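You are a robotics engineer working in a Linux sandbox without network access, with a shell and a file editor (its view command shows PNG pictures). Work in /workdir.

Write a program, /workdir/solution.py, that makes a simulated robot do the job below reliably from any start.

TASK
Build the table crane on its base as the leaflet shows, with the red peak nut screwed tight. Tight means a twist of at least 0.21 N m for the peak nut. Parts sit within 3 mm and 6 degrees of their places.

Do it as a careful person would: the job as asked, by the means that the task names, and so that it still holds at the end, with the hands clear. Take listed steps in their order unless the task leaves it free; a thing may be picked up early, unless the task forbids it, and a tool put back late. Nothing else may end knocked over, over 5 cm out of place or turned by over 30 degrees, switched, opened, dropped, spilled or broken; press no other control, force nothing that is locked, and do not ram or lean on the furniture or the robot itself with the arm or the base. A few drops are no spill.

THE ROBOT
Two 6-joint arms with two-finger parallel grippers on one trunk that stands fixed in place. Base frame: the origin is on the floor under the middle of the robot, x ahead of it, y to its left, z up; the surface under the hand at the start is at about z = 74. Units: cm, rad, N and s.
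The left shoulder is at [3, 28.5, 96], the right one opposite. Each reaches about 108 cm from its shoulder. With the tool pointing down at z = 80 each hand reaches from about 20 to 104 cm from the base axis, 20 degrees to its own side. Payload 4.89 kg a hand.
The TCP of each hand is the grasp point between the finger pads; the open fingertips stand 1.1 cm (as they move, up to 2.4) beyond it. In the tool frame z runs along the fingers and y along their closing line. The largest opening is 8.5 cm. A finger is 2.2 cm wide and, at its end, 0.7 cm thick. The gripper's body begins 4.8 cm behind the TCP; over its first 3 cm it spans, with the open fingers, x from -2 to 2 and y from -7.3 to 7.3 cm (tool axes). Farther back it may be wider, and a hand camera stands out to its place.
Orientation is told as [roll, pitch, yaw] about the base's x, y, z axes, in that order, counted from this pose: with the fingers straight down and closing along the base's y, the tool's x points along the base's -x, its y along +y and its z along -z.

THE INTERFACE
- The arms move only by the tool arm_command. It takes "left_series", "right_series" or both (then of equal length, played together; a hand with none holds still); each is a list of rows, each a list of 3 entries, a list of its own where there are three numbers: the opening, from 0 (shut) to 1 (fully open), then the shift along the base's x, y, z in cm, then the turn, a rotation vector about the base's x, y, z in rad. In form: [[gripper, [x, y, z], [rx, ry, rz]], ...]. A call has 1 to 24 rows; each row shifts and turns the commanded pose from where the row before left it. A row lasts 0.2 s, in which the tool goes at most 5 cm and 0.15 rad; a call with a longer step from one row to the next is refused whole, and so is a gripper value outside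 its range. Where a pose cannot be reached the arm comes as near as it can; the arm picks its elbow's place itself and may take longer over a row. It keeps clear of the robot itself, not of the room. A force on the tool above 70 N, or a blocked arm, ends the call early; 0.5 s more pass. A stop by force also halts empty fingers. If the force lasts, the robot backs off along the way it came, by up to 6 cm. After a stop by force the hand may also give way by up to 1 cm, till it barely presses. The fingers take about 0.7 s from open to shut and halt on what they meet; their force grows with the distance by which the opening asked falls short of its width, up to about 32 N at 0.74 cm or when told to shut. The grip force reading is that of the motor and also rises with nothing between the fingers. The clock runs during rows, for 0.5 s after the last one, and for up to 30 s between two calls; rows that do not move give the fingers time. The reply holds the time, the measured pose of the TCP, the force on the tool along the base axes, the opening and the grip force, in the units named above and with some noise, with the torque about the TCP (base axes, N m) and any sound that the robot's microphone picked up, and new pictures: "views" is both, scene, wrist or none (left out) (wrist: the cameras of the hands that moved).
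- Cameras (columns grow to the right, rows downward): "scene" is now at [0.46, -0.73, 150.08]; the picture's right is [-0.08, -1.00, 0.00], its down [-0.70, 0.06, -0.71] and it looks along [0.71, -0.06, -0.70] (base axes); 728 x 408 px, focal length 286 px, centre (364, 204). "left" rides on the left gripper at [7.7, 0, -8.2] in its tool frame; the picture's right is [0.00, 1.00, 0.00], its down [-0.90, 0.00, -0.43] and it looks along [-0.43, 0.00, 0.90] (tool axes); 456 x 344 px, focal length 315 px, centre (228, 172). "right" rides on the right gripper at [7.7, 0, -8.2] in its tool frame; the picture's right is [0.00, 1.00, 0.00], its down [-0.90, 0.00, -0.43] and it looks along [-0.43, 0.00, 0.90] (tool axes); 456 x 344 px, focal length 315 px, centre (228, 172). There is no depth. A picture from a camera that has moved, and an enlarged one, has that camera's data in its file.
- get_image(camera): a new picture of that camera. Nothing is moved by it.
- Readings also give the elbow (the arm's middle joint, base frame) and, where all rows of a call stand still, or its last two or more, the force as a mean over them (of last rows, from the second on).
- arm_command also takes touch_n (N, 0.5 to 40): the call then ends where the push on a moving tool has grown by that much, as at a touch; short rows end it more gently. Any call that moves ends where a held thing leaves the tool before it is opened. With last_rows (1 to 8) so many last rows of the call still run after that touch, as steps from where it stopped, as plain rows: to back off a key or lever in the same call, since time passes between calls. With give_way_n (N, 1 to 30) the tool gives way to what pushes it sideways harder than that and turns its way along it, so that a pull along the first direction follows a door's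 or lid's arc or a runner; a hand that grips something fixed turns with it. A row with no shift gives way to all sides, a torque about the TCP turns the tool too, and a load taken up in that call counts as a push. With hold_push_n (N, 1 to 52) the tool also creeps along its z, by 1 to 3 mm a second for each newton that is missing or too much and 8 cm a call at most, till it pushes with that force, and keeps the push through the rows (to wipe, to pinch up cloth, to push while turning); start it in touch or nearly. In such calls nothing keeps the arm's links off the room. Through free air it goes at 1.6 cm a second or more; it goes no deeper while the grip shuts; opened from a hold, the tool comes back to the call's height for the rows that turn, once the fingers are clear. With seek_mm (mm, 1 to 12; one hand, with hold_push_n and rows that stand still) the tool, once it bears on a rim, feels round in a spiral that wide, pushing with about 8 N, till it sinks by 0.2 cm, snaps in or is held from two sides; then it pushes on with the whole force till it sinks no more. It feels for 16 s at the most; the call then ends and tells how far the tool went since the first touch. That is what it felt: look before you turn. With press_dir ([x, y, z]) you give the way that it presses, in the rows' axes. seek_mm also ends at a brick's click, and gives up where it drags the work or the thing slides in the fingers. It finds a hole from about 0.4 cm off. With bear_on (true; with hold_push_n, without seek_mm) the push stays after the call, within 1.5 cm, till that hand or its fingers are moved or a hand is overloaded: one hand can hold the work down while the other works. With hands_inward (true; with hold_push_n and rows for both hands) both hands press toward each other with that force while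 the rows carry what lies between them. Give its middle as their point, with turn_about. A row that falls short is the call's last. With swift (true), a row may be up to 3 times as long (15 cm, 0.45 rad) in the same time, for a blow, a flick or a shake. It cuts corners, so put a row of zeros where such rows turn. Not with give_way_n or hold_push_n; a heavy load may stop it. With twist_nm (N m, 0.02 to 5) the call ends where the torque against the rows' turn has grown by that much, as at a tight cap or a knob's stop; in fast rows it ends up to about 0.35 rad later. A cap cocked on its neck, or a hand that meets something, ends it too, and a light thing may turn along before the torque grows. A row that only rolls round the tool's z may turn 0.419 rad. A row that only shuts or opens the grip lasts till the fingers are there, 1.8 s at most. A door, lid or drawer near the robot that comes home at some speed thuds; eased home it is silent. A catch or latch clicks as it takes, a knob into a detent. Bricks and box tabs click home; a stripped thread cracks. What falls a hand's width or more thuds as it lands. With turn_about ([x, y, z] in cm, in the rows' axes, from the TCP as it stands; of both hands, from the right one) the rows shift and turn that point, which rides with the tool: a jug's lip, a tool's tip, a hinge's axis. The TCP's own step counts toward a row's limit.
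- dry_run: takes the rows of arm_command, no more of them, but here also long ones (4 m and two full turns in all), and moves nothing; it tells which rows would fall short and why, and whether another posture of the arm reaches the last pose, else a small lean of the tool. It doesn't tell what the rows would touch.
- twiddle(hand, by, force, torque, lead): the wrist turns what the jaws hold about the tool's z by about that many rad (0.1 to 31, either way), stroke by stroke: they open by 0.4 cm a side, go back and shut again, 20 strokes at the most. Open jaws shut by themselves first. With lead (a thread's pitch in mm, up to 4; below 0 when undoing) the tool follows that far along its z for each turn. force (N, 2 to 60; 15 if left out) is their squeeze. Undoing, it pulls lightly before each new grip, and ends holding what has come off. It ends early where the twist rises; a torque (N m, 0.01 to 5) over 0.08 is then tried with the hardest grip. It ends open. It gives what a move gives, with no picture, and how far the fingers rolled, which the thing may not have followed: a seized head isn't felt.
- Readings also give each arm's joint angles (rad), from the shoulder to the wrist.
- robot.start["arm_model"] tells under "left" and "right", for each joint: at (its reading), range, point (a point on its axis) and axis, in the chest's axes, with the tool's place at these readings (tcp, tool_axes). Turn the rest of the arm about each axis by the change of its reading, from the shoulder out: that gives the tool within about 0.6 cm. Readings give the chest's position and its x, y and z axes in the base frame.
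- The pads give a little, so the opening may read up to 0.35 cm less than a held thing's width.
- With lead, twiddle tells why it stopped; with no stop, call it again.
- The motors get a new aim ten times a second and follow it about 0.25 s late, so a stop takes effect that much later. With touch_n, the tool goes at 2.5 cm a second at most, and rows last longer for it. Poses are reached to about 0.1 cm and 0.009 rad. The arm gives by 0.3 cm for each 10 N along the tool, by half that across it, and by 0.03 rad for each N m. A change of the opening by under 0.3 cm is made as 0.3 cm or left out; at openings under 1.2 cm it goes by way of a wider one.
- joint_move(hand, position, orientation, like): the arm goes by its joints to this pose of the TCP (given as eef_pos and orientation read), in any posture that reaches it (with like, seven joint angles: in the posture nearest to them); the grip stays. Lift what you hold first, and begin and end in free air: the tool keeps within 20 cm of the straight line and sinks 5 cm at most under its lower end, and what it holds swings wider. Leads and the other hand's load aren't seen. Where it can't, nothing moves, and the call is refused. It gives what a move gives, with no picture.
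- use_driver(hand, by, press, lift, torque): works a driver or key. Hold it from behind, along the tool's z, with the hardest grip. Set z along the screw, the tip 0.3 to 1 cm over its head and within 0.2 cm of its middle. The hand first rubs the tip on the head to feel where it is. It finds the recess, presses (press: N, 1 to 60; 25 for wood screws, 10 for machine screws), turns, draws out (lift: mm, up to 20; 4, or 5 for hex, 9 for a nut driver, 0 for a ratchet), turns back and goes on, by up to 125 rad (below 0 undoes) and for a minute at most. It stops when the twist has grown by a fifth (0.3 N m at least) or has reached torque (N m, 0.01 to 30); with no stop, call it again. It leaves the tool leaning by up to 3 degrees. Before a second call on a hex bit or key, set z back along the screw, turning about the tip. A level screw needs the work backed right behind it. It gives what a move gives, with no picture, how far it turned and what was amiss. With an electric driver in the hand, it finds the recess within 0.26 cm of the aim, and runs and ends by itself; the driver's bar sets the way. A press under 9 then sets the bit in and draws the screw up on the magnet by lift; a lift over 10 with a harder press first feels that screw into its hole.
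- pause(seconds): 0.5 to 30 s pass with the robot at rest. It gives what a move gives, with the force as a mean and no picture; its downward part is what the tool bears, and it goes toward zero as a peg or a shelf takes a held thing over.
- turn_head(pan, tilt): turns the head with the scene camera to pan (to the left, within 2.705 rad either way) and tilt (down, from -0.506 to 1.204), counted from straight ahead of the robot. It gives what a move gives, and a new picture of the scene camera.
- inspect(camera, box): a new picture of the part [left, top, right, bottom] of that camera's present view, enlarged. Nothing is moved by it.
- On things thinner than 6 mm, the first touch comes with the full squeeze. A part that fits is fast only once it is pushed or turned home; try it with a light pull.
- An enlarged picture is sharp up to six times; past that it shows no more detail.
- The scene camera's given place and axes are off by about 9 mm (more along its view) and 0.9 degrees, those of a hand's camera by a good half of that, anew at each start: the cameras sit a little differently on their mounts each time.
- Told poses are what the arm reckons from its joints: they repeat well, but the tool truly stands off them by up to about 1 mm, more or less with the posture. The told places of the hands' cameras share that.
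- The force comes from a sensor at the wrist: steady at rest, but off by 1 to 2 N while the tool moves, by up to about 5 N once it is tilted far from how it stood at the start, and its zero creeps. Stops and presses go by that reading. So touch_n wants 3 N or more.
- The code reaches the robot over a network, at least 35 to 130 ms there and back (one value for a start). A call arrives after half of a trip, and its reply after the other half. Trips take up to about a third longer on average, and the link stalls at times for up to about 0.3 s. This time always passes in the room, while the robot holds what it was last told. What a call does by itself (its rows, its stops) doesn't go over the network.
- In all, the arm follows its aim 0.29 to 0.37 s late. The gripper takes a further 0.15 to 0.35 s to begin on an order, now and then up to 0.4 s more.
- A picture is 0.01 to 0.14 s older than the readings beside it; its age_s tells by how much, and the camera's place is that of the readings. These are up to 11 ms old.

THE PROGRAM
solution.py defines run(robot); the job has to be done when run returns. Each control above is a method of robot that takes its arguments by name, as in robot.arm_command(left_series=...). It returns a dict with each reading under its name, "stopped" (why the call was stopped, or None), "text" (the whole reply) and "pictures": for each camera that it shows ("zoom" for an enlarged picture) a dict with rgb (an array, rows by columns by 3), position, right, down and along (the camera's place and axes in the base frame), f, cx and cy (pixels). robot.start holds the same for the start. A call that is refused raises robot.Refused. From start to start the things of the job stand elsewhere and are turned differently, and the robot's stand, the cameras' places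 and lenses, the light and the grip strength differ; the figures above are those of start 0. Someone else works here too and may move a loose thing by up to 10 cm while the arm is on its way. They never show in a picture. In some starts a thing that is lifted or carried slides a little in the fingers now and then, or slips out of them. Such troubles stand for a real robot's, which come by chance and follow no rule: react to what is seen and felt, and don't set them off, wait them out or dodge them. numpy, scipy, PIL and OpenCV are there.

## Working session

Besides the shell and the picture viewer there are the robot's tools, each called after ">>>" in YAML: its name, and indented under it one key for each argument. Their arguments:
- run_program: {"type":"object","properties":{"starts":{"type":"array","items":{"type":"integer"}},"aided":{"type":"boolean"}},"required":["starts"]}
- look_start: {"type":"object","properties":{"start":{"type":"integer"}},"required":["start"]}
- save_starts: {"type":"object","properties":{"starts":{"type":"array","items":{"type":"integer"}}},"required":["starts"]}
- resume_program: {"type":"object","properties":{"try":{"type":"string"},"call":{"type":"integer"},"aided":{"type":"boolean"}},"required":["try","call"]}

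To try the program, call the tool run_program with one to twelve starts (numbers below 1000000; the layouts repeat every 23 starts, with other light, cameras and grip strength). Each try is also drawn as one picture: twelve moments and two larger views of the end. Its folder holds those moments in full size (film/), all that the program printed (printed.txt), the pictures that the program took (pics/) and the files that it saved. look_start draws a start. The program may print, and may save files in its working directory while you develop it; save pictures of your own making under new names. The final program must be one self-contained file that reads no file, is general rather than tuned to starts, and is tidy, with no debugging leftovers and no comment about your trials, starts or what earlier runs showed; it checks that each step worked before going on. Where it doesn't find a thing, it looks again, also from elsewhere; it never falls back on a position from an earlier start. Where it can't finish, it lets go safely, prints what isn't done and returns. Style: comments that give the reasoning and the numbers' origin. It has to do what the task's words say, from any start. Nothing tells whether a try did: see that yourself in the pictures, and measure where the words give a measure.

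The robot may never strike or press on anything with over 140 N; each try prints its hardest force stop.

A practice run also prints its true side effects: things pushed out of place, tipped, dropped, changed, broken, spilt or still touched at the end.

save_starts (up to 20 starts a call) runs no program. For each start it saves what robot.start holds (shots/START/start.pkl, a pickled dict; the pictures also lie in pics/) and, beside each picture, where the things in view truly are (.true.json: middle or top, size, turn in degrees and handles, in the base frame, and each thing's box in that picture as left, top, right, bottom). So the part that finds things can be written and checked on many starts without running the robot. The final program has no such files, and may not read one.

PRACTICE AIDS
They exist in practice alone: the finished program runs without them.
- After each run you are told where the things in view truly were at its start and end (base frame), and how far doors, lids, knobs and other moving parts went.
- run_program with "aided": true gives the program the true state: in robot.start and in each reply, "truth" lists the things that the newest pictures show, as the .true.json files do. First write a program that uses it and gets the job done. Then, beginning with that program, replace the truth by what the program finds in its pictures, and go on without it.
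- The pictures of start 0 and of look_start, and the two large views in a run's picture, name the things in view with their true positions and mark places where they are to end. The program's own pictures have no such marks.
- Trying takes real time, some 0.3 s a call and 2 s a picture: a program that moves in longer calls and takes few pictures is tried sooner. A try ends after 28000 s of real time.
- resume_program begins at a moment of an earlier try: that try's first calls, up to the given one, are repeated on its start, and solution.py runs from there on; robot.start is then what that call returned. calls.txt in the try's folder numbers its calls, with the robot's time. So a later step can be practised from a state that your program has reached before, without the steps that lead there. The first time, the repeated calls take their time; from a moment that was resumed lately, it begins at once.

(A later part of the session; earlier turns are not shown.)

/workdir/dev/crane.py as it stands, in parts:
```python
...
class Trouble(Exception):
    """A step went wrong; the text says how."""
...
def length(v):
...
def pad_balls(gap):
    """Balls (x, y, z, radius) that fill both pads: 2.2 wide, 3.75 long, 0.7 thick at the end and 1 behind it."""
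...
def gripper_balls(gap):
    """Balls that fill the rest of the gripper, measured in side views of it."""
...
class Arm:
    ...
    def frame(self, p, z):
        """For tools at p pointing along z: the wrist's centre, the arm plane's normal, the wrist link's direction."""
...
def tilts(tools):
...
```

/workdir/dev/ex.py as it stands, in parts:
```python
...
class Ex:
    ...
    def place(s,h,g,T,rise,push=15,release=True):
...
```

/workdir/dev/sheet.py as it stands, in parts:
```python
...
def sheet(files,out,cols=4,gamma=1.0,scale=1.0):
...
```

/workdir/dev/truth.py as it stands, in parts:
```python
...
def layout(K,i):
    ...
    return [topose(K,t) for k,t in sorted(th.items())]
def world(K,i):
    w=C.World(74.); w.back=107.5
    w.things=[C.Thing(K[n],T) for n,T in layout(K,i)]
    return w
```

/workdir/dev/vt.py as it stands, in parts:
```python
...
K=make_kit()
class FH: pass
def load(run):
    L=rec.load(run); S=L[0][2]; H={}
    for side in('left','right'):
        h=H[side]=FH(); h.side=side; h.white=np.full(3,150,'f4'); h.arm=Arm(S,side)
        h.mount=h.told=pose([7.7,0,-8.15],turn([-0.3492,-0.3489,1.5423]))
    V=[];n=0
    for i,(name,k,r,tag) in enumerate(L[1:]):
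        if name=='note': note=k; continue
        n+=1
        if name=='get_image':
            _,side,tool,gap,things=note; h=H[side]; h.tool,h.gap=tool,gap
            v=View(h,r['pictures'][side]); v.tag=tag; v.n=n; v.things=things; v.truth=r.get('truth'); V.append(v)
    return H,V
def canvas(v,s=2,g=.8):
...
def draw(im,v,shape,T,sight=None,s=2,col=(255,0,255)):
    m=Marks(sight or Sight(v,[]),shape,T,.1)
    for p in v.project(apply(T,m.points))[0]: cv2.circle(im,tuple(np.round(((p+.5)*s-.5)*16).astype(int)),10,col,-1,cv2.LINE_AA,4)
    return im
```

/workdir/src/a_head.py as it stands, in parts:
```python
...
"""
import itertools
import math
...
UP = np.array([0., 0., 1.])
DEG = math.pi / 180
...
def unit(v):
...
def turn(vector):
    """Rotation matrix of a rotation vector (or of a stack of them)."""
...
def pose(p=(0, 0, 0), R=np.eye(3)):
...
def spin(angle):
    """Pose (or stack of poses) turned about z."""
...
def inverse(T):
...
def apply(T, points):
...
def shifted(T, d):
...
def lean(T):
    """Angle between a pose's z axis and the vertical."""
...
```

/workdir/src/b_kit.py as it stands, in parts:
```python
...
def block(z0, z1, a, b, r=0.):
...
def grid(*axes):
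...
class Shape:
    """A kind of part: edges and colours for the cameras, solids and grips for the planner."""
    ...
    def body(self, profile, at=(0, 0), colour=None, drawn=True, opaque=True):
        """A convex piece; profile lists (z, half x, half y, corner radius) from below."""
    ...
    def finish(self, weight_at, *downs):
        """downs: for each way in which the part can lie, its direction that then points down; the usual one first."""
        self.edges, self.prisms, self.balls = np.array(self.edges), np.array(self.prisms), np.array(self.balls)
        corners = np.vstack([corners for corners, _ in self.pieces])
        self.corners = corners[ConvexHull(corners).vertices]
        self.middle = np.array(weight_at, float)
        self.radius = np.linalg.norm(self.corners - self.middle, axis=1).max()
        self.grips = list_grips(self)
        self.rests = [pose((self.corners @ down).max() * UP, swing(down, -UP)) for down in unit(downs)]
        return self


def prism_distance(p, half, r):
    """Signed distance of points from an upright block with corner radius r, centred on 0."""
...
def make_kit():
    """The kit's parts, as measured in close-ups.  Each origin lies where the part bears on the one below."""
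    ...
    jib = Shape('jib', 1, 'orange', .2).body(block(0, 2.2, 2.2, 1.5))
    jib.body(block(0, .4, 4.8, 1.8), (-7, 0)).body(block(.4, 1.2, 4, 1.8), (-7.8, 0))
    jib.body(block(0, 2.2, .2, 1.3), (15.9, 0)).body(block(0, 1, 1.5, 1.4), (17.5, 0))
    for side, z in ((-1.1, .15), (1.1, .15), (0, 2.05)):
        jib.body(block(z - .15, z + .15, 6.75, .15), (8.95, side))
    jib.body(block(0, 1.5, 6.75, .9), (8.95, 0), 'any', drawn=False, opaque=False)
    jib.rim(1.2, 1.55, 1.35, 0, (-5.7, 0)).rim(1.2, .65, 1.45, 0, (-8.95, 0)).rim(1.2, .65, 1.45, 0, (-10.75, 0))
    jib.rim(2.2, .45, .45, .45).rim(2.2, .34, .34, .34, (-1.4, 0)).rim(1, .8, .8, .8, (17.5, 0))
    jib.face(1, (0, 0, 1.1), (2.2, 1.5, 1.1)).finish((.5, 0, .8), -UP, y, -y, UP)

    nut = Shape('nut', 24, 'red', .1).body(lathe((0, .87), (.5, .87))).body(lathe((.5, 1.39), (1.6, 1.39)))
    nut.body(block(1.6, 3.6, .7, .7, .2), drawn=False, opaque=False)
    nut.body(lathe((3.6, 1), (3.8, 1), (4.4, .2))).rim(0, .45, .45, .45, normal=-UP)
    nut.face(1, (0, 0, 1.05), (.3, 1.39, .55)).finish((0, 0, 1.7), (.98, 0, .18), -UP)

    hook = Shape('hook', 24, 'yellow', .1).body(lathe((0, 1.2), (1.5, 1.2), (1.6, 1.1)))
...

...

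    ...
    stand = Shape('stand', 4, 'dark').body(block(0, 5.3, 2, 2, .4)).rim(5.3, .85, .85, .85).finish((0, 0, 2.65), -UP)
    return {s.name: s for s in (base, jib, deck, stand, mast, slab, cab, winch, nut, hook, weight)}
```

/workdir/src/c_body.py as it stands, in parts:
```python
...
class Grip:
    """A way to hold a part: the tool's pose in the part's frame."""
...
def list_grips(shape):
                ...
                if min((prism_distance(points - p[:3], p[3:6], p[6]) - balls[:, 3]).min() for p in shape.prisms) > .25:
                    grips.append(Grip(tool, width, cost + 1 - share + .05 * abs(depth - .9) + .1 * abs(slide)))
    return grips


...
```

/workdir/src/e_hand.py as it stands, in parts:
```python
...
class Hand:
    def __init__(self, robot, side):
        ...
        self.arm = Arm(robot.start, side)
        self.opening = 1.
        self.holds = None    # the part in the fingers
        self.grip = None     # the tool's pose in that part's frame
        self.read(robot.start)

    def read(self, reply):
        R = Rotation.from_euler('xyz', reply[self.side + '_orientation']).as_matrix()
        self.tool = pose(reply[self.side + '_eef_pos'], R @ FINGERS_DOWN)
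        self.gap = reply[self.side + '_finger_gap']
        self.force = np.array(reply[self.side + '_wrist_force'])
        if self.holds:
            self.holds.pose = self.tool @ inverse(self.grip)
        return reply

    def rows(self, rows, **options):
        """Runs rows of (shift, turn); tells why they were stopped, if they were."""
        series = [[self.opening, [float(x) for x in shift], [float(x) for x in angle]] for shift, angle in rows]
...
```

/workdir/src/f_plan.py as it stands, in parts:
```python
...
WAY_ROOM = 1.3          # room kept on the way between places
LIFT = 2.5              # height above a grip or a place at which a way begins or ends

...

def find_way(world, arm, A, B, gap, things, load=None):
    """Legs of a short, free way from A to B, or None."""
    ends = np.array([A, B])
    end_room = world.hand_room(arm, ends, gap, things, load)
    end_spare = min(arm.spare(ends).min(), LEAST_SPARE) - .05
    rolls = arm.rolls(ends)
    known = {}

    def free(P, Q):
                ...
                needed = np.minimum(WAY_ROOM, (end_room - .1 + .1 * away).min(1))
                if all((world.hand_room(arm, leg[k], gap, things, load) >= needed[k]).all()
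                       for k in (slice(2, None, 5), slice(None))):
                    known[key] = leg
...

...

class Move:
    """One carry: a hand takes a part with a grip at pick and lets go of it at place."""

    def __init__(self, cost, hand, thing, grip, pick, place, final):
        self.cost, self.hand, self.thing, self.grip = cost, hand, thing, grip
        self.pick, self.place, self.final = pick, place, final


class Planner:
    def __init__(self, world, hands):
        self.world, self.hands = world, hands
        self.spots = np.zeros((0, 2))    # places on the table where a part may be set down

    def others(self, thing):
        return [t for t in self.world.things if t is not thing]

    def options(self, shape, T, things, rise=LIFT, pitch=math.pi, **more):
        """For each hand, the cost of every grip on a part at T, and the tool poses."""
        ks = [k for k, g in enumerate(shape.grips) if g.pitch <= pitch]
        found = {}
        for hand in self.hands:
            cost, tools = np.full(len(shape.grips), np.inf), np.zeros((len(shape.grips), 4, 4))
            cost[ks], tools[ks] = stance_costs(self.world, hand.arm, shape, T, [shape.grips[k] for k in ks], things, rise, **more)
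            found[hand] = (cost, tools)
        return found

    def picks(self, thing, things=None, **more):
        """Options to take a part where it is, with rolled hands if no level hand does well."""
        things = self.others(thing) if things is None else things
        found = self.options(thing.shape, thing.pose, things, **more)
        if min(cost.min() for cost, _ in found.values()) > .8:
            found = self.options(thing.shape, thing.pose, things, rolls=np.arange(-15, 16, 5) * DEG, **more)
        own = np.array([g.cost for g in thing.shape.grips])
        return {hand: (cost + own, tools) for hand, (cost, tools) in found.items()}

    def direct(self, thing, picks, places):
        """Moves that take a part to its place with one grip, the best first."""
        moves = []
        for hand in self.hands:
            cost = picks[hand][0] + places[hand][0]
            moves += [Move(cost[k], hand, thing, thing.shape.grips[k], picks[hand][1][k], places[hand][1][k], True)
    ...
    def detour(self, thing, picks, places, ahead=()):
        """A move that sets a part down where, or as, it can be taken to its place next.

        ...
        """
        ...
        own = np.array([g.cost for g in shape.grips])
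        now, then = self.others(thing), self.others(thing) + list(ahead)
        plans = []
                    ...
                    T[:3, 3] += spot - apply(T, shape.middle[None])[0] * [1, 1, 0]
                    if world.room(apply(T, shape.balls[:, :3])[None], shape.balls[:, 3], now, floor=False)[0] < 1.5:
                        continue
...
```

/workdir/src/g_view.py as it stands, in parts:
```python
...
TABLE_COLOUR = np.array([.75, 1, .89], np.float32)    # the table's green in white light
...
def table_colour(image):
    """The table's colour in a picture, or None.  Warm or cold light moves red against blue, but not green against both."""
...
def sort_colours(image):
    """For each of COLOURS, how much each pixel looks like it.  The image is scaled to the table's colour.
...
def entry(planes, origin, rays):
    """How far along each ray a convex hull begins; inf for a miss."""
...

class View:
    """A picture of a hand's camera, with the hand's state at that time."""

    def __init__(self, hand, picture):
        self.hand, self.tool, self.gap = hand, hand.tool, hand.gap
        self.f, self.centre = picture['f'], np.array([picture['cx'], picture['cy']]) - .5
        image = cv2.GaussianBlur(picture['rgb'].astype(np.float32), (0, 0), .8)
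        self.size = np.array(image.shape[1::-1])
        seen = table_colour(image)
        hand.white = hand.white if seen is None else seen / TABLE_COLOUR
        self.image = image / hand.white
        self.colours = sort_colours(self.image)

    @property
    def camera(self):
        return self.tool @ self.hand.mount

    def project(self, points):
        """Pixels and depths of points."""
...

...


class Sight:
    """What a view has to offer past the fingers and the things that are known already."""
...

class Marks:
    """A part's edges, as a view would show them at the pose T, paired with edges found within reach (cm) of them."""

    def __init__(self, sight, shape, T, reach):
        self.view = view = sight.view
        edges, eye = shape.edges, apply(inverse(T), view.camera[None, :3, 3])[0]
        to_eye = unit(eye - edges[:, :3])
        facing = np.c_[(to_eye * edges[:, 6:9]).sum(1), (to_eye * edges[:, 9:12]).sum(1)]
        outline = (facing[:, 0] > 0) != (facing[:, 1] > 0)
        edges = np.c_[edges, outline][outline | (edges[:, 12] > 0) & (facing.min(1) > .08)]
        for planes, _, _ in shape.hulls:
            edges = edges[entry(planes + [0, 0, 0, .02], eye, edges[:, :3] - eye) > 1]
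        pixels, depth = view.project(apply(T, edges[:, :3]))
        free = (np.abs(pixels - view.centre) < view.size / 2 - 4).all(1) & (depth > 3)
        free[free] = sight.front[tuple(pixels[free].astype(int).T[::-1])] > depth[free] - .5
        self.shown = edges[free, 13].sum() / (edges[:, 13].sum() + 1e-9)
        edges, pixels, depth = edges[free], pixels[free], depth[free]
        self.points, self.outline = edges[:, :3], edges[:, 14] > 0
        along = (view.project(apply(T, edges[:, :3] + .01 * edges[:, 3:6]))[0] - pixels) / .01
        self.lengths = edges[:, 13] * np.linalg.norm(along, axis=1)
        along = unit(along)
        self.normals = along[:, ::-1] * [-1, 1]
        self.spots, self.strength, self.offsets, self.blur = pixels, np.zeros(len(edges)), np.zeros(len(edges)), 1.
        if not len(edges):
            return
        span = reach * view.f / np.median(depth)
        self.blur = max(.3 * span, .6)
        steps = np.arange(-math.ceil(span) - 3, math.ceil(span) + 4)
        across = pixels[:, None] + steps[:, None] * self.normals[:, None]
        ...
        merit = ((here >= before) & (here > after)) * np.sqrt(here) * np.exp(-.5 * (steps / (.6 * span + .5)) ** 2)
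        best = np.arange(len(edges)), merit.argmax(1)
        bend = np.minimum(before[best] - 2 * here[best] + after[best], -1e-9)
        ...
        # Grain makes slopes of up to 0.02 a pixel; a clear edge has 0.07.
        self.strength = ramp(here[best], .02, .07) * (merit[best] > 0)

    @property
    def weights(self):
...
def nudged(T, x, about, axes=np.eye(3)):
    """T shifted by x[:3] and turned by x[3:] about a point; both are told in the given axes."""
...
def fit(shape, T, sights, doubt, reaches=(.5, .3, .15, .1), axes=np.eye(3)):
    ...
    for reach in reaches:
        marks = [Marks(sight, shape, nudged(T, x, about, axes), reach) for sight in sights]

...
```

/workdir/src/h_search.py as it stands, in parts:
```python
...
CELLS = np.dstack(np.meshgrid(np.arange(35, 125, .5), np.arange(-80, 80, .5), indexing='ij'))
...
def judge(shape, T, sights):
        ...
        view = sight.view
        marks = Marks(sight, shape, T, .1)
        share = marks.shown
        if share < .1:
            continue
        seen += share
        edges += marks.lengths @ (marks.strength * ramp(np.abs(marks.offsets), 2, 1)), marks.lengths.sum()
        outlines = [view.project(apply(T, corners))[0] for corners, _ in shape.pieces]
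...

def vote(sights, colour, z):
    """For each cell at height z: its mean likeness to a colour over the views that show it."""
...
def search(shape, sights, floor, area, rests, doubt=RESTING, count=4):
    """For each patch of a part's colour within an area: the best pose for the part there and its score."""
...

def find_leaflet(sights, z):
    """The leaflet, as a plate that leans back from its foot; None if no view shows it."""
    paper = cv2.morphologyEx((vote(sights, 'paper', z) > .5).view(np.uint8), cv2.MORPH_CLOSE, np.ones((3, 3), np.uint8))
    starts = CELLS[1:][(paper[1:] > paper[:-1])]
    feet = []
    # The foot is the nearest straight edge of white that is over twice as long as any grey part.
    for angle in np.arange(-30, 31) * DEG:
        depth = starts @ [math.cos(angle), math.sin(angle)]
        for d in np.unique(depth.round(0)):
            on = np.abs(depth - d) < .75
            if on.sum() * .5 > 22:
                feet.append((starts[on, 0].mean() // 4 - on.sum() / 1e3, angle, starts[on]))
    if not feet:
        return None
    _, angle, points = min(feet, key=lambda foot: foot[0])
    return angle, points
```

```bash
cd /workdir && python - <<'E'
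s=open('src/g_view.py').read()
a=s.index("class View:"); b=s.index("    @property\n    def camera")
s=s[:a]+'''class View:
    """What a hand's camera sees with the tool at a pose; a picture is added once the hand is there."""

    def __init__(self, hand, tool, gap):
        self.hand, self.tool, self.gap = hand, tool, gap
        self.f, self.centre, self.size = hand.lens

    def expose(self, rgb):
        image = cv2.GaussianBlur(rgb.astype(np.float32), (0, 0), .8)
        seen = table_colour(image)
        if seen is not None:
            self.hand.white = seen / TABLE_COLOUR
        self.image = image / self.hand.white
        self.colours = sort_colours(self.image)
        return self

'''+s[b:]
a=s.index("class Marks:"); b=s.index("        if not len(edges):")
s=s[:a]+'''class Marks:
    """The points on a part's edges that a view would show with the part at T."""

    def __init__(self, sight, shape, T):
        self.view = view = sight.view
        edges, eye = shape.edges, apply(inverse(T), view.camera[None, :3, 3])[0]
        to_eye = unit(eye - edges[:, :3])
        facing = np.c_[(to_eye * edges[:, 6:9]).sum(1), (to_eye * edges[:, 9:12]).sum(1)]
        # An edge shows where it is on the outline, or is sharp and has both its faces in view.
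        edges = edges[((facing[:, 0] > 0) != (facing[:, 1] > 0)) | (edges[:, 12] > 0) & (facing.min(1) > .08)]
        for planes, _, _ in shape.hulls:
            edges = edges[entry(planes + [0, 0, 0, .02], eye, edges[:, :3] - eye) > 1]
        pixels, depth = view.project(apply(T, edges[:, :3]))
        free = (np.abs(pixels - view.centre) < view.size / 2 - 4).all(1) & (depth > 3)
        free[free] = sight.front[tuple(pixels[free].astype(int).T[::-1])] > depth[free] - .5
        self.shown = edges[free, 13].sum() / (edges[:, 13].sum() + 1e-9)
        edges, self.pixels, self.depths = edges[free], pixels[free], depth[free]
        self.points = edges[:, :3]
        along = (view.project(apply(T, edges[:, :3] + .01 * edges[:, 3:6]))[0] - self.pixels) / .01
        self.lengths = edges[:, 13] * np.linalg.norm(along, axis=1)
        self.normals = unit(along)[:, ::-1] * [-1, 1]

    def match(self, reach):
        """Pairs each point with an edge in the picture, up to about reach (cm) away."""
        view, pixels, along = self.view, self.pixels, self.normals[:, ::-1] * [1, -1]
        self.spots, self.blur = pixels, 1.
        self.strength = self.offsets = np.zeros(len(pixels))
'''+s[b:]
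s=s.replace("        if not len(edges):\n            return\n","        if not len(pixels):\n            return self\n").replace("np.median(depth)","np.median(self.depths)").replace("best = np.arange(len(edges)), merit","best = np.arange(len(pixels)), merit")
s=s.replace("(merit[best] > 0)\n","(merit[best] > 0)\n        return self\n")
s=s.replace("Marks(sight, shape, nudged(T, x, about, axes), reach)","Marks(sight, shape, nudged(T, x, about, axes)).match(reach)")
open('src/g_view.py','w').write(s)

s=open('src/h_search.py').read()
s=s.replace("""        marks = Marks(sight, shape, T, .1)
        share = marks.shown
        if share < .1:
            continue
        seen += share
""","""        marks = Marks(sight, shape, T).match(.1)
        if marks.shown < .1:
            continue
        seen += marks.shown
""")
a=s.index("def find_leaflet")
s=s[:a]+'''def find_leaflet(sights, z):
    """The pose of the leaflet's foot, or None: the nearest straight edge of white that is far longer than any grey part."""
    paper = (vote(sights, 'paper', z) > .5).view(np.uint8)
    starts = CELLS[1:][paper[1:] > paper[:-1]]
    lines = []
    for angle in np.arange(-30, 31) * DEG:
        depth = starts @ [math.cos(angle), math.sin(angle)]
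        lines += [starts[np.abs(depth - d) < .6] for d in np.unique((2 * depth).round()) / 2]
    lines = [points for points in lines if len(np.unique(points[:, 1])) > 44]
    if not lines:
        return None
    nearest = min(points[:, 0].mean() for points in lines)
    points = max((points for points in lines if points[:, 0].mean() < nearest + 1.5), key=len)
    slope, offset = np.polyfit(points[:, 1], points[:, 0], 1)
    y = np.percentile(points[:, 1], [5, 95]).mean()
    return pose([offset + slope * y - .25, y, z], turn(-math.atan(slope) * UP) @ turn([0, 20 * DEG, 0]))
'''
open('src/h_search.py','w').write(s)

s=open('src/b_kit.py').read()
s=s.replace("    return {s.name: s for s in (base, jib, deck, stand, mast, slab, cab, winch, nut, hook, weight)}",
"""    # An A3 sheet, with a margin at its sides; it leans back by 20 degrees.
    leaflet = Shape('leaflet', 1, 'any').body(block(-1, 30, 1.5, 22.5), (1.5, 0), drawn=False).finish((1.5, 0, 15), -UP)
    return {s.name: s for s in (leaflet, base, mast, jib, deck, stand, slab, cab, winch, nut, hook, weight)}""")
s=s.replace("        self.edges, self.prisms, self.balls = np.array(self.edges), np.array(self.prisms), np.array(self.balls)","        self.edges, self.prisms, self.balls = np.reshape(self.edges, (-1, 14)), np.array(self.prisms), np.array(self.balls)")
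open('src/b_kit.py','w').write(s)

s=open('src/e_hand.py').read()
s=s.replace("""        self.read(robot.start)

""","""        self.read(robot.start)
        picture = robot.start['pictures'][side]
        # Pixel centres lie half a pixel off the told coordinates.
        self.lens = picture['f'], np.array([picture['cx'], picture['cy']]) - .5, np.array(picture['rgb'].shape[1::-1])
        axes = Rotation.from_matrix(np.array([picture[k] for k in ('right', 'down', 'along')]).T).as_matrix()
        self.mount = inverse(self.tool) @ pose(picture['position'], axes)
        self.white = np.full(3, 150, np.float32)    # what the table's green last made of white

    def look(self):
        rgb = self.robot.get_image(camera=self.side)['pictures'][self.side]['rgb']
        return View(self, self.tool, self.gap).expose(rgb)

""",1)
open('src/e_hand.py','w').write(s)
s=open('dev/vt.py').read()
s=s.replace("h.mount=h.told=","h.lens=Hand(type('R',(),{'start':S}),side).lens; h.mount=h.told=").replace("v=View(h,r['pictures'][side]);","v=View(h,tool,gap).expose(r['pictures'][side]['rgb']);").replace("shape,T,.1)","shape,T)")
open('dev/vt.py','w').write(s)
E
cat > src/d_world.py <<'E'
# ------------------------------------------------- the table and what is on it

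class Step:
    """One part of the crane: its kind, the earlier part that takes it, and its place in that part's frame."""

    def __init__(self, name, on, at, depth, push):
        self.name, self.on, self.at = name, on, np.array(at, float)
        self.depth = depth    # how far it slides from the first possible touch to its seat
        self.push = push      # the force to seat it with; the tower would lean under more than 3 N beside its axis


# The leaflet's order.  The base is part 0; its x runs along the jib, its FRONT stripe is at -y.
STEPS = [Step('slab', 0, (5.8, 0, 1), 2.8, 12), Step('slab', 0, (-5.8, 0, 1), 2.8, 12),
         Step('slab', 0, (5.8, 0, 2.6), 1.2, 12), Step('slab', 0, (-5.8, 0, 2.6), 1.2, 12),
         Step('mast', 0, (0, 0, 1.6), 1.2, 12), Step('mast', 5, (0, 0, 5.4), 1.2, 10), Step('mast', 6, (0, 0, 5.4), 1.2, 10),
         Step('deck', 7, (0, 0, 5.4), 1.2, 10), Step('jib', 8, (0, 0, 2.3), 3.2, 8), Step('nut', 9, (0, 0, 2.2), 1, 3),
         Step('hook', 9, (17.5, 0, 1), 5, 3), Step('winch', 9, (-5.7, 0, .4), .8, 3), Step('cab', 8, (0, -3.9, 2.3), 1, 3),
         Step('counterweight', 9, (-8.95, 0, .4), .8, 3), Step('counterweight', 9, (-10.75, 0, .4), .8, 3)]
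COUNTS = collections.Counter(['base', 'stand'] + [step.name for step in STEPS])


def heading(T):
    return math.atan2(T[1, 0], T[0, 0])


def seat(step, below):
    """A step's pose on the part below: upright, whatever that part's slight lean."""
    return shifted(spin(heading(below)), apply(below, step.at[None])[0])


class Thing:
    """One part, where it is believed to be."""

    def __init__(self, shape, T, resting=True):
        self.shape, self.pose = shape, T
        self.resting = resting    # it lies flat on a known floor, as against leaning on something

    @property
    def middle(self):
        return apply(self.pose, self.shape.middle[None])[0]

    @property
    def balls(self):
        return apply(self.pose, self.shape.balls[:, :3])[None], self.shape.balls[:, 3]


class World:
    def __init__(self, table):
        self.table = table
        self.kit = make_kit()
        self.things = []
        self.crane = []    # the base and the parts built on it, in order

    def all(self, name):
        return [t for t in self.things if t.shape.name == name]

    def loose(self, name=None):
        return [t for t in self.things if t.shape.grips and t not in self.crane and name in (None, t.shape.name)]

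    def others(self, *things):
        return [t for t in self.things if t not in things]

    def foreseen(self, base=None):
        """The whole crane as it will stand; on the base where it is, or on one at another pose."""
        parts = list(self.crane) if base is None else [Thing(self.kit['base'], base)]
        for step in STEPS[len(parts) - 1:]:
            parts.append(Thing(self.kit[step.name], seat(step, parts[step.on].pose)))
        return parts

    def shift(self, thing, T):
        """Gives a thing a new pose, and takes along what is built on it."""
        change, thing.pose = T @ inverse(thing.pose), T
        for step, part in zip(STEPS, self.crane[1:]):
            if self.crane[step.on] is thing:
                self.shift(part, change @ part.pose)

    def room(self, points, radii, things, floor=0.):
        """For each set of balls (sets x balls x 3), its least distance, up to 3 cm, from the things and from a floor over the table."""
        # The table's height is known best of all, so room above it counts double.
        room = np.minimum(2 * (points[..., 2] - radii - self.table - np.reshape(floor, (-1, 1))) - .15, 3)
        for thing in things:
            near = np.linalg.norm(points - thing.middle, axis=-1) < thing.shape.radius + radii + 3
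            if near.any():
                prisms = thing.shape.prisms
                local = apply(inverse(thing.pose), points[near])[:, None] - prisms[:, :3]
                distance = prism_distance(local, prisms[:, 3:6], prisms[:, 6]).min(1)
                room[near] = np.minimum(room[near], distance - np.broadcast_to(radii, near.shape)[near])
        return room.min(-1)

    def part_room(self, thing, things):
        return self.room(*thing.balls, things, -9)[0]

    def hand_room(self, arm, tools, gap, things, load=None, floor=0.):
        """The least room round the arm and its load (balls in the tool frame) for each tool pose."""
        # The farther from the pads, the less exact the model; the balls grow by that doubt.
        balls = [pad_balls(gap), gripper_balls(gap) + [0, 0, 0, .25]]
        balls = np.vstack(balls if load is None else balls + [load])
        centres, radii = arm.balls(tools)
        points = np.concatenate([apply(tools, balls[:, :3]), centres], 1)
        return self.room(points, np.r_[balls[:, 3], radii + .7], things, floor)


def carried(shape, tool_in_part):
    """The balls of a held part, in the tool frame."""
    return np.c_[apply(inverse(tool_in_part), shape.balls[:, :3]), shape.balls[:, 3]]


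E
sed -i 's/^import itertools/import collections\nimport functools\nimport itertools/' src/a_head.py
./build.sh; cat > dev/t6.py <<'E'
"""stand and leaflet poses for all layouts, from the scene pictures / surveys"""
from vt import *
M=pickle.load(open('/workdir/dev/mounts.pkl','rb')); ims=[]
for s in (2,3,5,8,10,11,13,18):
    H,V=load('011_start%d'%s)
    for side,h in H.items(): h.mount=M[s,side]
    t0=time.time(); L=find_leaflet([Sight(v,[]) for v in V],74); print(s,L is not None and (L[:3,3],heading(L)/DEG),time.time()-t0)
    v=V[10]; im=canvas(v,1)
    if L is not None:
        p=v.project(apply(L,[[0,-21,5],[0,-21,0],[0,21,0],[0,21,5]]))[0]; cv2.polylines(im,[p.astype(int)],False,(255,0,255),1)
    ims.append(im)
sheet(ims,'/workdir/pics/o.png',4)
E
python dev/t6.py; grep -h -i -o "leaflet[^;]*" runs/011_start2/printed.txt | head -2; python -c "
import sys; sys.path.insert(0,'dev'); import rec
print([t for t in rec.load('011_start2')[0][2].get('truth',[]) if 'lea' in t['name']])"
```

```text
2 (array([ 99.356, -13.   ,  74.   ]), 2.3523168532242793) 0.1721055507659912
3 (array([105.297,   2.75 ,  74.   ]), -0.04000082074753586) 0.13121414184570312
5 (array([104.148,   9.75 ,  74.   ]), -0.8851797901846519) 0.12362408638000488
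8 (array([103.468,  14.   ,  74.   ]), 5.382254791389008) 0.13225197792053223
10 (array([110.601,   7.5  ,  74.   ]), -1.8330731781026877) 0.12074017524719238
11 (array([103.432, -15.75 ,  74.   ]), 4.593683776311562) 0.12569403648376465
13 (array([104.032,  -1.25 ,  74.   ]), -5.874098181389915) 0.1380476951599121
18 (array([104.261, -17.   ,  74.   ]), 0.030283178740864645) 0.13888835906982422
[]
```

View /workdir/pics/o.png

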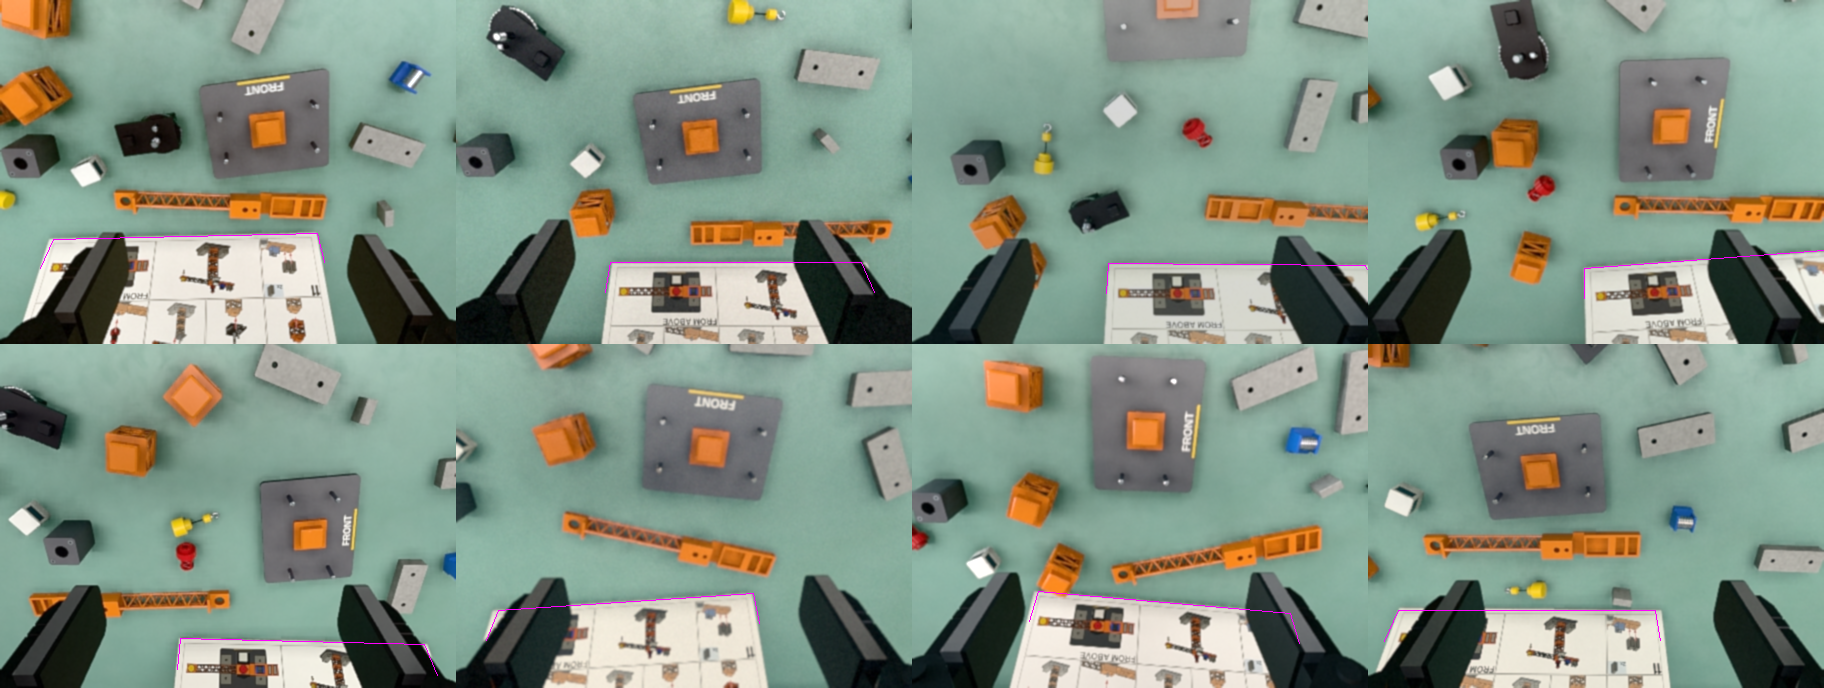

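```bash
cd /workdir && python - <<'E'
s=open('src/h_search.py').read()
s=s.replace("turn([0, 20 * DEG, 0])","turn([0, 16 * DEG, 0])"); open('src/h_search.py','w').write(s)
s=open('src/b_kit.py').read()
s=s.replace("it leans back by 20 degrees","it leans back by 16 degrees or a little more")
s=s.replace(".finish((.5, 0, .8), -UP, y, -y, UP)",".finish((2, 0, .8), -UP, y, -y, UP)")
open('src/b_kit.py','w').write(s)
s=open('src/c_body.py').read()
s=s.replace("""                    grips.append(Grip(tool, width, cost + 1 - share + .05 * abs(depth - .9) + .1 * abs(slide)))
""","""                    # Seen along its axis, a round part doesn't show how it leans in the fingers.
                    blind = shape.round and abs(unit(apply(tool, [[7.7, 0, -8.2]])[0] - middle)[2]) > .9
                    grips.append(Grip(tool, width, cost + 1 - share + .05 * abs(depth - .9) + .1 * abs(slide) + .6 * blind))
""")
open('src/c_body.py','w').write(s)

s=open('src/f_plan.py').read()
s=s.replace("LIFT = 2.5 ","LOOSE_HEIGHT = 6.6      # the tallest loose part\nLIFT = 2.5 ")
s=s.replace('''def find_way(world, arm, A, B, gap, things, load=None):
    """Legs of a short, free way from A to B, or None."""
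''','''def find_way(world, arm, A, B, gap, things, load=None):
    """Legs of a short, free way from A to B, or None.  If it can, it passes above any loose part, as one may have been moved."""
    return way_above(world, arm, A, B, gap, things, load, LOOSE_HEIGHT) or way_above(world, arm, A, B, gap, things, load, 0)


def way_above(world, arm, A, B, gap, things, load, height):
''')
s=s.replace("""                if all((world.hand_room(arm, leg[k], gap, things, load) >= needed[k]).all()
""","""                floor = np.clip(1.5 * (np.linalg.norm(leg[:, None, :2, 3] - ends[:, :2, 3], axis=2).min(1) - 5), 0, height)
                if all((world.hand_room(arm, leg[k], gap, things, load, floor[k]) >= needed[k]).all()
""")
a=s.index("class Move:"); b=s.index("    def options(")
s=s[:a]+'''class Move:
    """One carry: a hand takes a part with a grip at pick and lets go of it at place; if final, that is on the crane."""

    def __init__(self, cost, hand, thing, grip, pick, place, final):
        self.cost, self.hand, self.thing, self.grip = cost, hand, thing, grip
        self.pick, self.place, self.final = pick, place, final


class Planner:
    def __init__(self, world, hands):
        self.world, self.hands = world, hands
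        self.spots = np.zeros((0, 2))    # places on the table where a part may be set down
        self.cleared = {}                # for each part, where it lay when it was last found to stay within reach

    def next_move(self):
        """The next carry: one that makes room for later steps if that is needed, else one that serves this step."""
        world = self.world
        number = len(world.crane)
        step = STEPS[number - 1]
        move = self.bring_base() if number == 1 else self.rescue() if step.name in ('mast', 'deck', 'jib') else None
        if move:
            return move
        places = self.places(number, world.things)
        picks = {thing: self.picks(thing, world.others(thing)) for thing in world.loose(step.name)}
        moves = [move for thing in picks for move in self.direct(thing, picks[thing], places)]
        for move in sorted(moves, key=lambda move: move.cost)[:6]:
            if self.passable(move, step.depth + 1):
                return move
        for thing in picks:
            move = self.detour(thing, picks[thing], places) or self.make_room(thing)
            if move:
                return move
        raise Trouble('no hand can take the %s to its place' % step.name)

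    def passable(self, move, rise):
        shape = move.thing.shape
        return find_way(self.world, move.hand.arm, shifted(move.pick, LIFT * UP), shifted(move.place, rise * UP),
                        move.grip.width, self.world.others(move.thing), carried(shape, move.grip.tool)) is not None

    def places(self, number, things, crane=None):
        """Options to put in the part with this number.  The wrist turns the nut, so that has to be held from straight above."""
        step, part = STEPS[number - 1], (crane or self.world.foreseen())[number]
        return self.options(part.shape, part.pose, things, step.depth + 1, .01 if step.name == 'nut' else math.pi)

    def turn_of(self, thing):
        """The number of the last step that could want this part."""
        return max(number for number, step in enumerate(STEPS, 1) if step.name == thing.shape.name)

    def put_aside(self, thing):
        """A move to a spot where a part can be had when its turn comes."""
        world, number = self.world, self.turn_of(thing)
        ahead = world.foreseen()[len(world.crane):number]
        places = self.places(number, world.others(*world.loose()) + ahead)
        return self.detour(thing, self.picks(thing, world.others(thing)), places, ahead)

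    def rescue(self):
        """A move for a part that the growing crane would shut in."""
        world = self.world
        for thing in world.loose():
            number = self.turn_of(thing)
            if number > len(world.crane) and length(thing.middle - self.cleared.get(thing, 0)) > .5:
                gone = [t for t in world.loose() if self.turn_of(t) < number]
                then = world.others(thing, *gone) + world.foreseen()[len(world.crane):number]
                self.cleared[thing] = thing.middle
                move = None if self.within_reach(thing, then) else self.put_aside(thing) or self.make_room(thing)
                if move:
                    del self.cleared[thing]
                    return move
        return None

    def within_reach(self, thing, things):
        """Whether a hand can take a part with a fair grip and bring it out."""
        for hand, (cost, tools) in self.picks(thing, things).items():
            for k in np.argsort(cost)[:2]:
                grip = thing.shape.grips[k]
                if cost[k] < 2.5 and find_way(self.world, hand.arm, shifted(tools[k], LIFT * UP), hand.rest, grip.width,
                                              things, carried(thing.shape, grip.tool)):
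                    return True
        return False

    def make_room(self, thing):
        """A move that takes a neighbour away, if neighbours are what keeps the hands off a part."""
        world = self.world
        gaps = {t: world.part_room(thing, [t]) + length(t.middle - thing.middle) / 5 for t in world.loose() if t is not thing}
        near = sorted((t for t in gaps if gaps[t] < 6), key=gaps.get)
        if self.within_reach(thing, world.others(thing)) or not self.within_reach(thing, world.others(thing, *near)):
            return None
        alone = [t for t in near if self.within_reach(thing, world.others(thing, t))]
        return next(filter(None, map(self.put_aside, alone + near)), None)

    def bring_base(self):
        """A move that slides the base, as little as may be, to where the hands reach all of the crane."""
        world = self.world
        base = world.crane[0]
        fixed = world.others(base, *world.loose())

        def serves(T):
            crane = world.foreseen(T)
            return all(min(cost.min() for cost, _ in self.places(n, fixed + crane[:n], crane).values()) < 1.1
                       for n in (10, 11, 15, 14, 12, 13))

        def in_the_way(shift):
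            path = [Thing(base.shape, shifted(base.pose, t * shift)) for t in np.linspace(0, 1, int(length(shift)) + 2)[1:]]
            return [t for t in world.others(base) if world.part_room(t, path) < min(.8, world.part_room(t, [base]) - .05)]

        if serves(base.pose):
            return None
        shifts = grid(np.arange(-18, 1, 1.5), np.arange(-15, 16, 1.5), (0,))
        # Putting a part out of the way counts as much as 4 cm more of sliding.
        blocks = [in_the_way(shift) for shift in shifts]
        for k in np.argsort([length(shift) + 4 * len(things) for shift, things in zip(shifts, blocks)]):
            T = shifted(base.pose, shifts[k])
            if not set(blocks[k]) & set(fixed) and serves(T):
                if blocks[k]:
                    move = self.put_aside(blocks[k][0])
                else:
                    things = world.others(base)
                    picks = self.picks(base, things)
                    hand = min(picks, key=lambda h: picks[h][0].min())
                    best = picks[hand][0].argmin()
                    pick = picks[hand][1][best]
                    move = Move(0, hand, base, base.shape.grips[best], pick, shifted(pick, shifts[k]), False)
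                if move and np.isfinite(move.cost):
                    return move
        return None

'''+s[b:]
s=s.replace("""    def picks(self, thing, things=None, **more):
        \"\"\"Options to take a part where it is, with rolled hands if no level hand does well.\"\"\"
        things = self.others(thing) if things is None else things
        found = self.options(thing.shape, thing.pose, things, **more)""","""    def picks(self, thing, things):
        \"\"\"Options to take a part where it is, with rolled hands if no level hand does well.\"\"\"
        found = self.options(thing.shape, thing.pose, things)""").replace("5) * DEG, **more)","5) * DEG)")
s=s.replace("now, then = self.others(thing), self.others(thing) + list(ahead)","now, then = world.others(thing), world.others(thing) + list(ahead)")
s=s.replace("if world.room(apply(T, shape.balls[:, :3])[None], shape.balls[:, 3], now, floor=False)[0] < 1.5:","if world.part_room(Thing(shape, T), then) < 1.5:")
open('src/f_plan.py','w').write(s)
s=open('src/e_hand.py').read()
s=s.replace("        self.opening = 1.\n","""        # Where it waits: beside its shoulder, high up, out of the other arm's way.
        self.rest = self.arm.tools(np.array([[42, 48 if side == 'left' else -48, 108.]]), -UP[None], np.zeros(1))[0]
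        self.opening = 1.
""",1)
open('src/e_hand.py','w').write(s)
s=open('dev/truth.py').read()
s=s[:s.index("def world(")]+'''_K=None
def world(K,i):
    import pickle,os
    old=C.make_kit; C.make_kit=lambda:K; w=C.World(74.); C.make_kit=old
    w.things=[C.Thing(K[n],T) for n,T in layout(K,i)]; w.crane=w.all('base')
    if os.path.exists('/workdir/dev/fixed.pkl'):
        w.things+=[C.Thing(K[n],T) for n,T in pickle.load(open('/workdir/dev/fixed.pkl','rb'))[i%23].items() if T is not None]
    return w
'''
open('dev/truth.py','w').write(s)
E
./build.sh; cat > dev/t7.py <<'E'
"""rough stand and leaflet poses for the offline planner tests"""
from vt import *
out={}
for i in range(20):
    S=pickle.load(open(f'/workdir/shots/{i}/start.pkl','rb')); P=S['pictures']['scene']; w=truth.world(K,i); w.things=[t for t in w.things if t.shape.grips]
    h=FH(); h.lens=P['f'],np.array([P['cx'],P['cy']])-.5,np.array([728,408]); h.white=np.full(3,150,'f4')
    C=pose(P['position'],Rotation.from_matrix(np.array([P[k] for k in('right','down','along')]).T).as_matrix()); h.mount=np.eye(4)
    v=View(h,C,8.5).expose(P['rgb']); s=Sight(v,[]); s.front[:]=999
    B=w.crane[0].pose; R=sorted(search(K['base'],[s],74,np.linalg.norm(CELLS-B[:2,3],axis=2)<8,K['base'].rests),key=lambda r:-r[0]); d=B[:3,3]-R[0][1][:3,3] if R else np.zeros(3)
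    if length(d)>5: d=np.zeros(3)
    v.tool=shifted(C,d); s=Sight(v,w.things); L=find_leaflet([s],74)
    vs=[s]
    R=sorted(search(K['stand'],vs,74,(CELLS[...,0]>58)&(CELLS[...,0]<100)&(CELLS[...,1]>-48)&(CELLS[...,1]<-10),K['stand'].rests),key=lambda r:-r[0])
    R=[r for r in R if w.part_room(Thing(K['stand'],r[1]),w.things)>0]
    out[i]=dict(leaflet=L,stand=R[0][1] if R and R[0][0]>.35 else None)
    print(i,d[:2],'leaflet',L is not None and (L[:2,3].round(1),round(heading(L)/DEG)),'stand',R and (round(R[0][0],2),R[0][1][:2,3].round(1)))
pickle.dump(out,open('/workdir/dev/fixed.pkl','wb'))
E
python dev/t7.py
```

```text
0 [-3.294 -1.285] leaflet (array([106.8,  -8.3]), -5) stand (0.56, array([ 85.6, -32.9]))
1 [-0.917 -0.571] leaflet (array([103.6, -11.5]), -1) stand (0.87, array([ 83.6, -36.8]))
2 [0.248 1.129] leaflet (array([ 99.6, -12.3]), 2) stand (0.65, array([ 85.6, -32.3]))
3 [-0.547  1.053] leaflet (array([105.6,  -1.5]), 1) stand (0.87, array([ 85., -32.]))
4 [-0.832 -1.298] leaflet (array([106., -12.]), 2) stand (0.87, array([ 84.3, -31.8]))
5 [1.425 1.522] leaflet (array([104.2,   9.2]), -1) stand (0.84, array([ 84.4, -26.9]))
6 [ 1.604 -1.207] leaflet (array([102.6,   1.8]), -7) stand (0.81, array([ 84.6, -22. ]))
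7 [-2.308  0.456] leaflet (array([106.8, -12.5]), 5) stand (0.84, array([ 85.3, -37.4]))
8 [ 2.531 -0.596] leaflet (array([102.9,  12.5]), 5) stand (0.83, array([ 84.3, -21.5]))
9 [-1.029 -0.674] leaflet (array([102.5,   9.2]), -1) stand (0.85, array([ 84.8, -27. ]))
10 [1.257 0.196] leaflet (array([109.7,   7.3]), 0) stand (0.74, array([ 89.9, -26.4]))
11 [-2.611  2.131] leaflet (array([104.2, -16.8]), 5) stand (0.86, array([ 84.5, -38. ]))
12 [-0.818  0.592] leaflet (array([101.3,   7.7]), -6) stand (0.83, array([ 85.7, -27.3]))
13 [ 1.834 -1.534] leaflet (array([103.8,   2.5]), -5) stand (0.8, array([ 84.4, -31.3]))
14 [-2.46   0.268] leaflet (array([106.7,  -4.5]), 4) stand (0.9, array([ 89.8, -23. ]))
15 [-2.121  1.328] leaflet (array([104.3,   5.2]), -2) stand (0.8, array([ 84.7, -22.4]))
16 [0.207 1.47 ] leaflet (array([102.8,  -1. ]), 2) stand (0.77, array([ 85.1, -27.2]))
17 [ 1.386 -0.526] leaflet (array([100.1, -26.5]), 2) stand (0.75, array([ 84.1, -41.2]))
18 [-0.635  0.017] leaflet (array([104.5, -16.2]), 0) stand (0.82, array([ 84.8, -42.3]))
19 [0.066 0.17 ] leaflet (array([105.2,   2.5]), 0) stand (0.84, array([ 85. , -31.6]))
```

```bash
cd /workdir && cat > dev/t8.py <<'E'
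"""offline run of the planner"""
from vt import *
class FR: start=pickle.load(open('/workdir/shots/0/start.pkl','rb'))
H=[Hand(FR,h) for h in('left','right')]
def sim(w,tag,verbose=False):
    P=Planner(w,H); P.spots=grid(np.arange(62,92,2.),np.arange(-44,45,2.)); o=[]; t0=time.time(); n=0; worst=0
    while len(w.crane)<16 and n<40:
        n+=1; t1=time.time()
        try: m=P.next_move()
        except Trouble as e: o.append('FAIL '+str(e)); break
        worst=max(worst,time.time()-t1); t=m.thing; nm=t.shape.name; arm=m.hand.arm
        rise=STEPS[len(w.crane)-1].depth+1 if m.final else LIFT
        if find_way(w,arm,m.hand.rest,shifted(m.pick,LIFT*UP),m.grip.open,w.things) is None: o.append('NOWAY-to-'+nm)
        if nm!='base' and not P.passable(m,rise): o.append('NOWAY-carry-'+nm)
        old=t.middle; t.pose=m.place@inverse(m.grip.tool)
        if find_way(w,arm,shifted(m.place,LIFT*UP),m.hand.rest,m.grip.open,w.things) is None: o.append('NOWAY-from-'+nm)
        roll=abs(np.arcsin(m.pick[2,1]))/DEG
        d='%s%s'%(m.hand.side[0].upper(),nm[:4])+('(%.1f p%.0f t%.0f%s)'%(m.cost,m.grip.pitch/DEG,tilts(m.pick)/DEG,' r%.0f'%roll if roll>2 else '') if m.cost>1.2 or verbose else '')
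        if m.final: w.crane.append(t); o.append(d)
        else: o.append('*'+d+'%s>%s'%(old[:2].round().astype(int),t.middle[:2].round().astype(int)))
    print(tag,'n=%d %.0fs max %.0f:'%(n,time.time()-t0,worst),*o,flush=True)
if __name__=='__main__':
    for i in map(int,sys.argv[1:]): sim(truth.world(K,i),i)
E
export OMP_NUM_THREADS=1 OPENBLAS_NUM_THREADS=1; (timeout 550 python dev/t8.py 0 1 2 3 4 5 6 7 8 9 > /tmp/a.txt 2>&1 &) ; timeout 550 python dev/t8.py 10 11 12 13 14 15 16 17 18 19 > /tmp/b.txt 2>&1; sleep 5; cat /tmp/a.txt /tmp/b.txt
```

```text
0 n=10 6s max 2: Lslab Lslab Lslab Lslab Lmast Rmast Rmast Rdeck Rjib(1.3 p40 t40) FAIL no hand can take the nut to its place
1 n=17 14s max 2: Rslab Rslab Rslab Lslab Rmast Rmast Rmast Rdeck Rjib(1.6 p20 t21 r5) *Rnut(1.8 p40 t60)[ 77 -30]>[ 72 -30] NOWAY-from-nut Rnut Rhook(1.3 p40 t40) Lwinc Rcab Lcoun *Lcoun[89  6]>[66  6] Rcoun
2 n=19 16s max 2: Rslab Rslab Lslab Lslab Rmast Rmast Rmast Rdeck *Rjib[93 -6]>[62 36] Ljib *Rnut(1.8 p40 t60)[ 66 -36]>[ 66 -36] NOWAY-from-nut Rnut *Rhook[ 92 -39]>[ 74 -44] Rhook Rwinc Rcab Lcoun *Lcoun[100  16]>[68 24] Rcoun
3 n=17 12s max 1: Rslab Lslab Rslab Lslab Rmast Rmast Rmast Rdeck Ljib(2.1 p40 t40 r4) *Rnut(1.8 p40 t60)[ 66 -37]>[ 66 -36] NOWAY-from-nut Rnut Lhook Lwinc Rcab Lcoun NOWAY-to-counterweight NOWAY-carry-counterweight *Lcoun[83 13]>[68 12] Rcoun
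4 n=17 12s max 3: Rslab Lslab Lslab Lslab Lmast Lmast Rmast Rdeck *Rjib(2.2 p50 t50)[95  2]>[68 40] Ljib *Rnut(2.5 p60 t40)[ 85 -39]>[ 74 -42] Rnut Rhook Rwinc Rcab Rcoun Rcoun
5 n=10 6s max 2: Lslab Lslab Rslab Lslab Rmast Rmast Rmast Rdeck Ljib FAIL no hand can take the nut to its place
6 n=10 7s max 2: Lslab Lslab Lslab Lslab Lmast Rmast Rmast Rdeck Ljib FAIL no hand can take the nut to its place
7 n=16 9s max 1: Rslab Lslab Rslab Lslab Rmast Rmast Rmast Rdeck Rjib *Lnut(1.8 p40 t60)[ 68 -20]>[ 66 -26] Rnut Lhook Lwinc Rcab Lcoun Lcoun
8 n=10 6s max 2: Rslab Lslab Lslab Lslab Rmast Rmast Rmast Ldeck Ljib FAIL no hand can take the nut to its place
9 n=18 14s max 2: Lslab Rslab Rslab Lslab Rmast Rmast Rmast Rdeck *Ljib(1.4 p40 t40)[96  2]>[86 44] Ljib NOWAY-from-nut *Rnut(2.5 p60 t40)[ 99 -19]>[ 74 -38] Rnut *Rhook[ 73 -14]>[ 62 -38] Rhook Lwinc Rcab Lcoun Lcoun
10 n=11 8s max 3: *Lbase[89  6]>[86  9] Rslab Lslab Lslab Lslab Lmast Lmast Rmast Rdeck Rjib(3.0 p40 t41 r8) FAIL no hand can take the nut to its place
11 n=10 7s max 2: Lslab Lslab Rslab Rslab Rmast Rmast Rmast Rdeck Rjib FAIL no hand can take the nut to its place
12 n=10 7s max 2: Rslab Lslab Rslab Lslab Lmast Rmast Rmast Rdeck Ljib FAIL no hand can take the nut to its place
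13 n=17 11s max 2: Lslab Lslab Lslab Lslab Rmast Rmast Rmast Rdeck *Ljib[94  7]>[62 44] Ljib *Rnut(1.9 p40 t60)[ 91 -38]>[ 76 -42] Rnut Rhook Rwinc Rcab Lcoun Lcoun
14 n=16 12s max 2: Lslab Lslab Lslab Lslab Rmast Rmast Rmast Ldeck Ljib(2.6 p50 t50 r3) *Rnut(2.5 p60 t40)[ 68 -31]>[ 62 -30] NOWAY-to-nut Lnut Lhook Lwinc Rcab(1.2 p30 t30) Lcoun Lcoun
15 n=11 8s max 3: Lslab Lslab Lslab Lslab Rmast Lmast Rmast Rdeck *Ljib[94  3]>[ 62 -38] Rjib FAIL no hand can take the nut to its place
16 n=18 13s max 2: Lslab Lslab Lslab Lslab Rmast Rmast Rmast Ldeck Rjib *Rnut(2.1 p60 t40)[ 68 -26]>[ 68 -26] Rnut *Rhook(1.6 p90 t10)[ 81 -21]>[ 68 -22] Rhook Rwinc Rcab Lcoun *Lcoun[75 18]>[62 18] Rcoun
17 n=17 14s max 3: Lslab Lslab Lslab Lslab(1.4 p0 t5 r5) Rmast Rmast Rmast Rdeck Rjib *Rnut(2.4 p60 t40)[ 76 -27]>[ 72 -34] Rnut Rhook *Lwinc(1.8 p40 t40)[69  6]>[66 20] Lwinc Rcab Lcoun Lcoun
18 n=18 14s max 2: Rslab Lslab Lslab Lslab *Rhook(3.9 p80 t15 r15)[ 99 -15]>[62 30] Rmast Rmast Rmast Rdeck Rjib *Rnut(2.1 p60 t40)[ 70 -35]>[ 70 -34] Rnut Lhook *Lwinc[87  6]>[64  2] Rwinc Rcab Rcoun FAIL no hand can take the counterweight to its place
19 n=10 5s max 2: Lslab Lslab Lslab Lslab Rmast Rmast Rmast Rdeck Rjib FAIL no hand can take the nut to its place
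```

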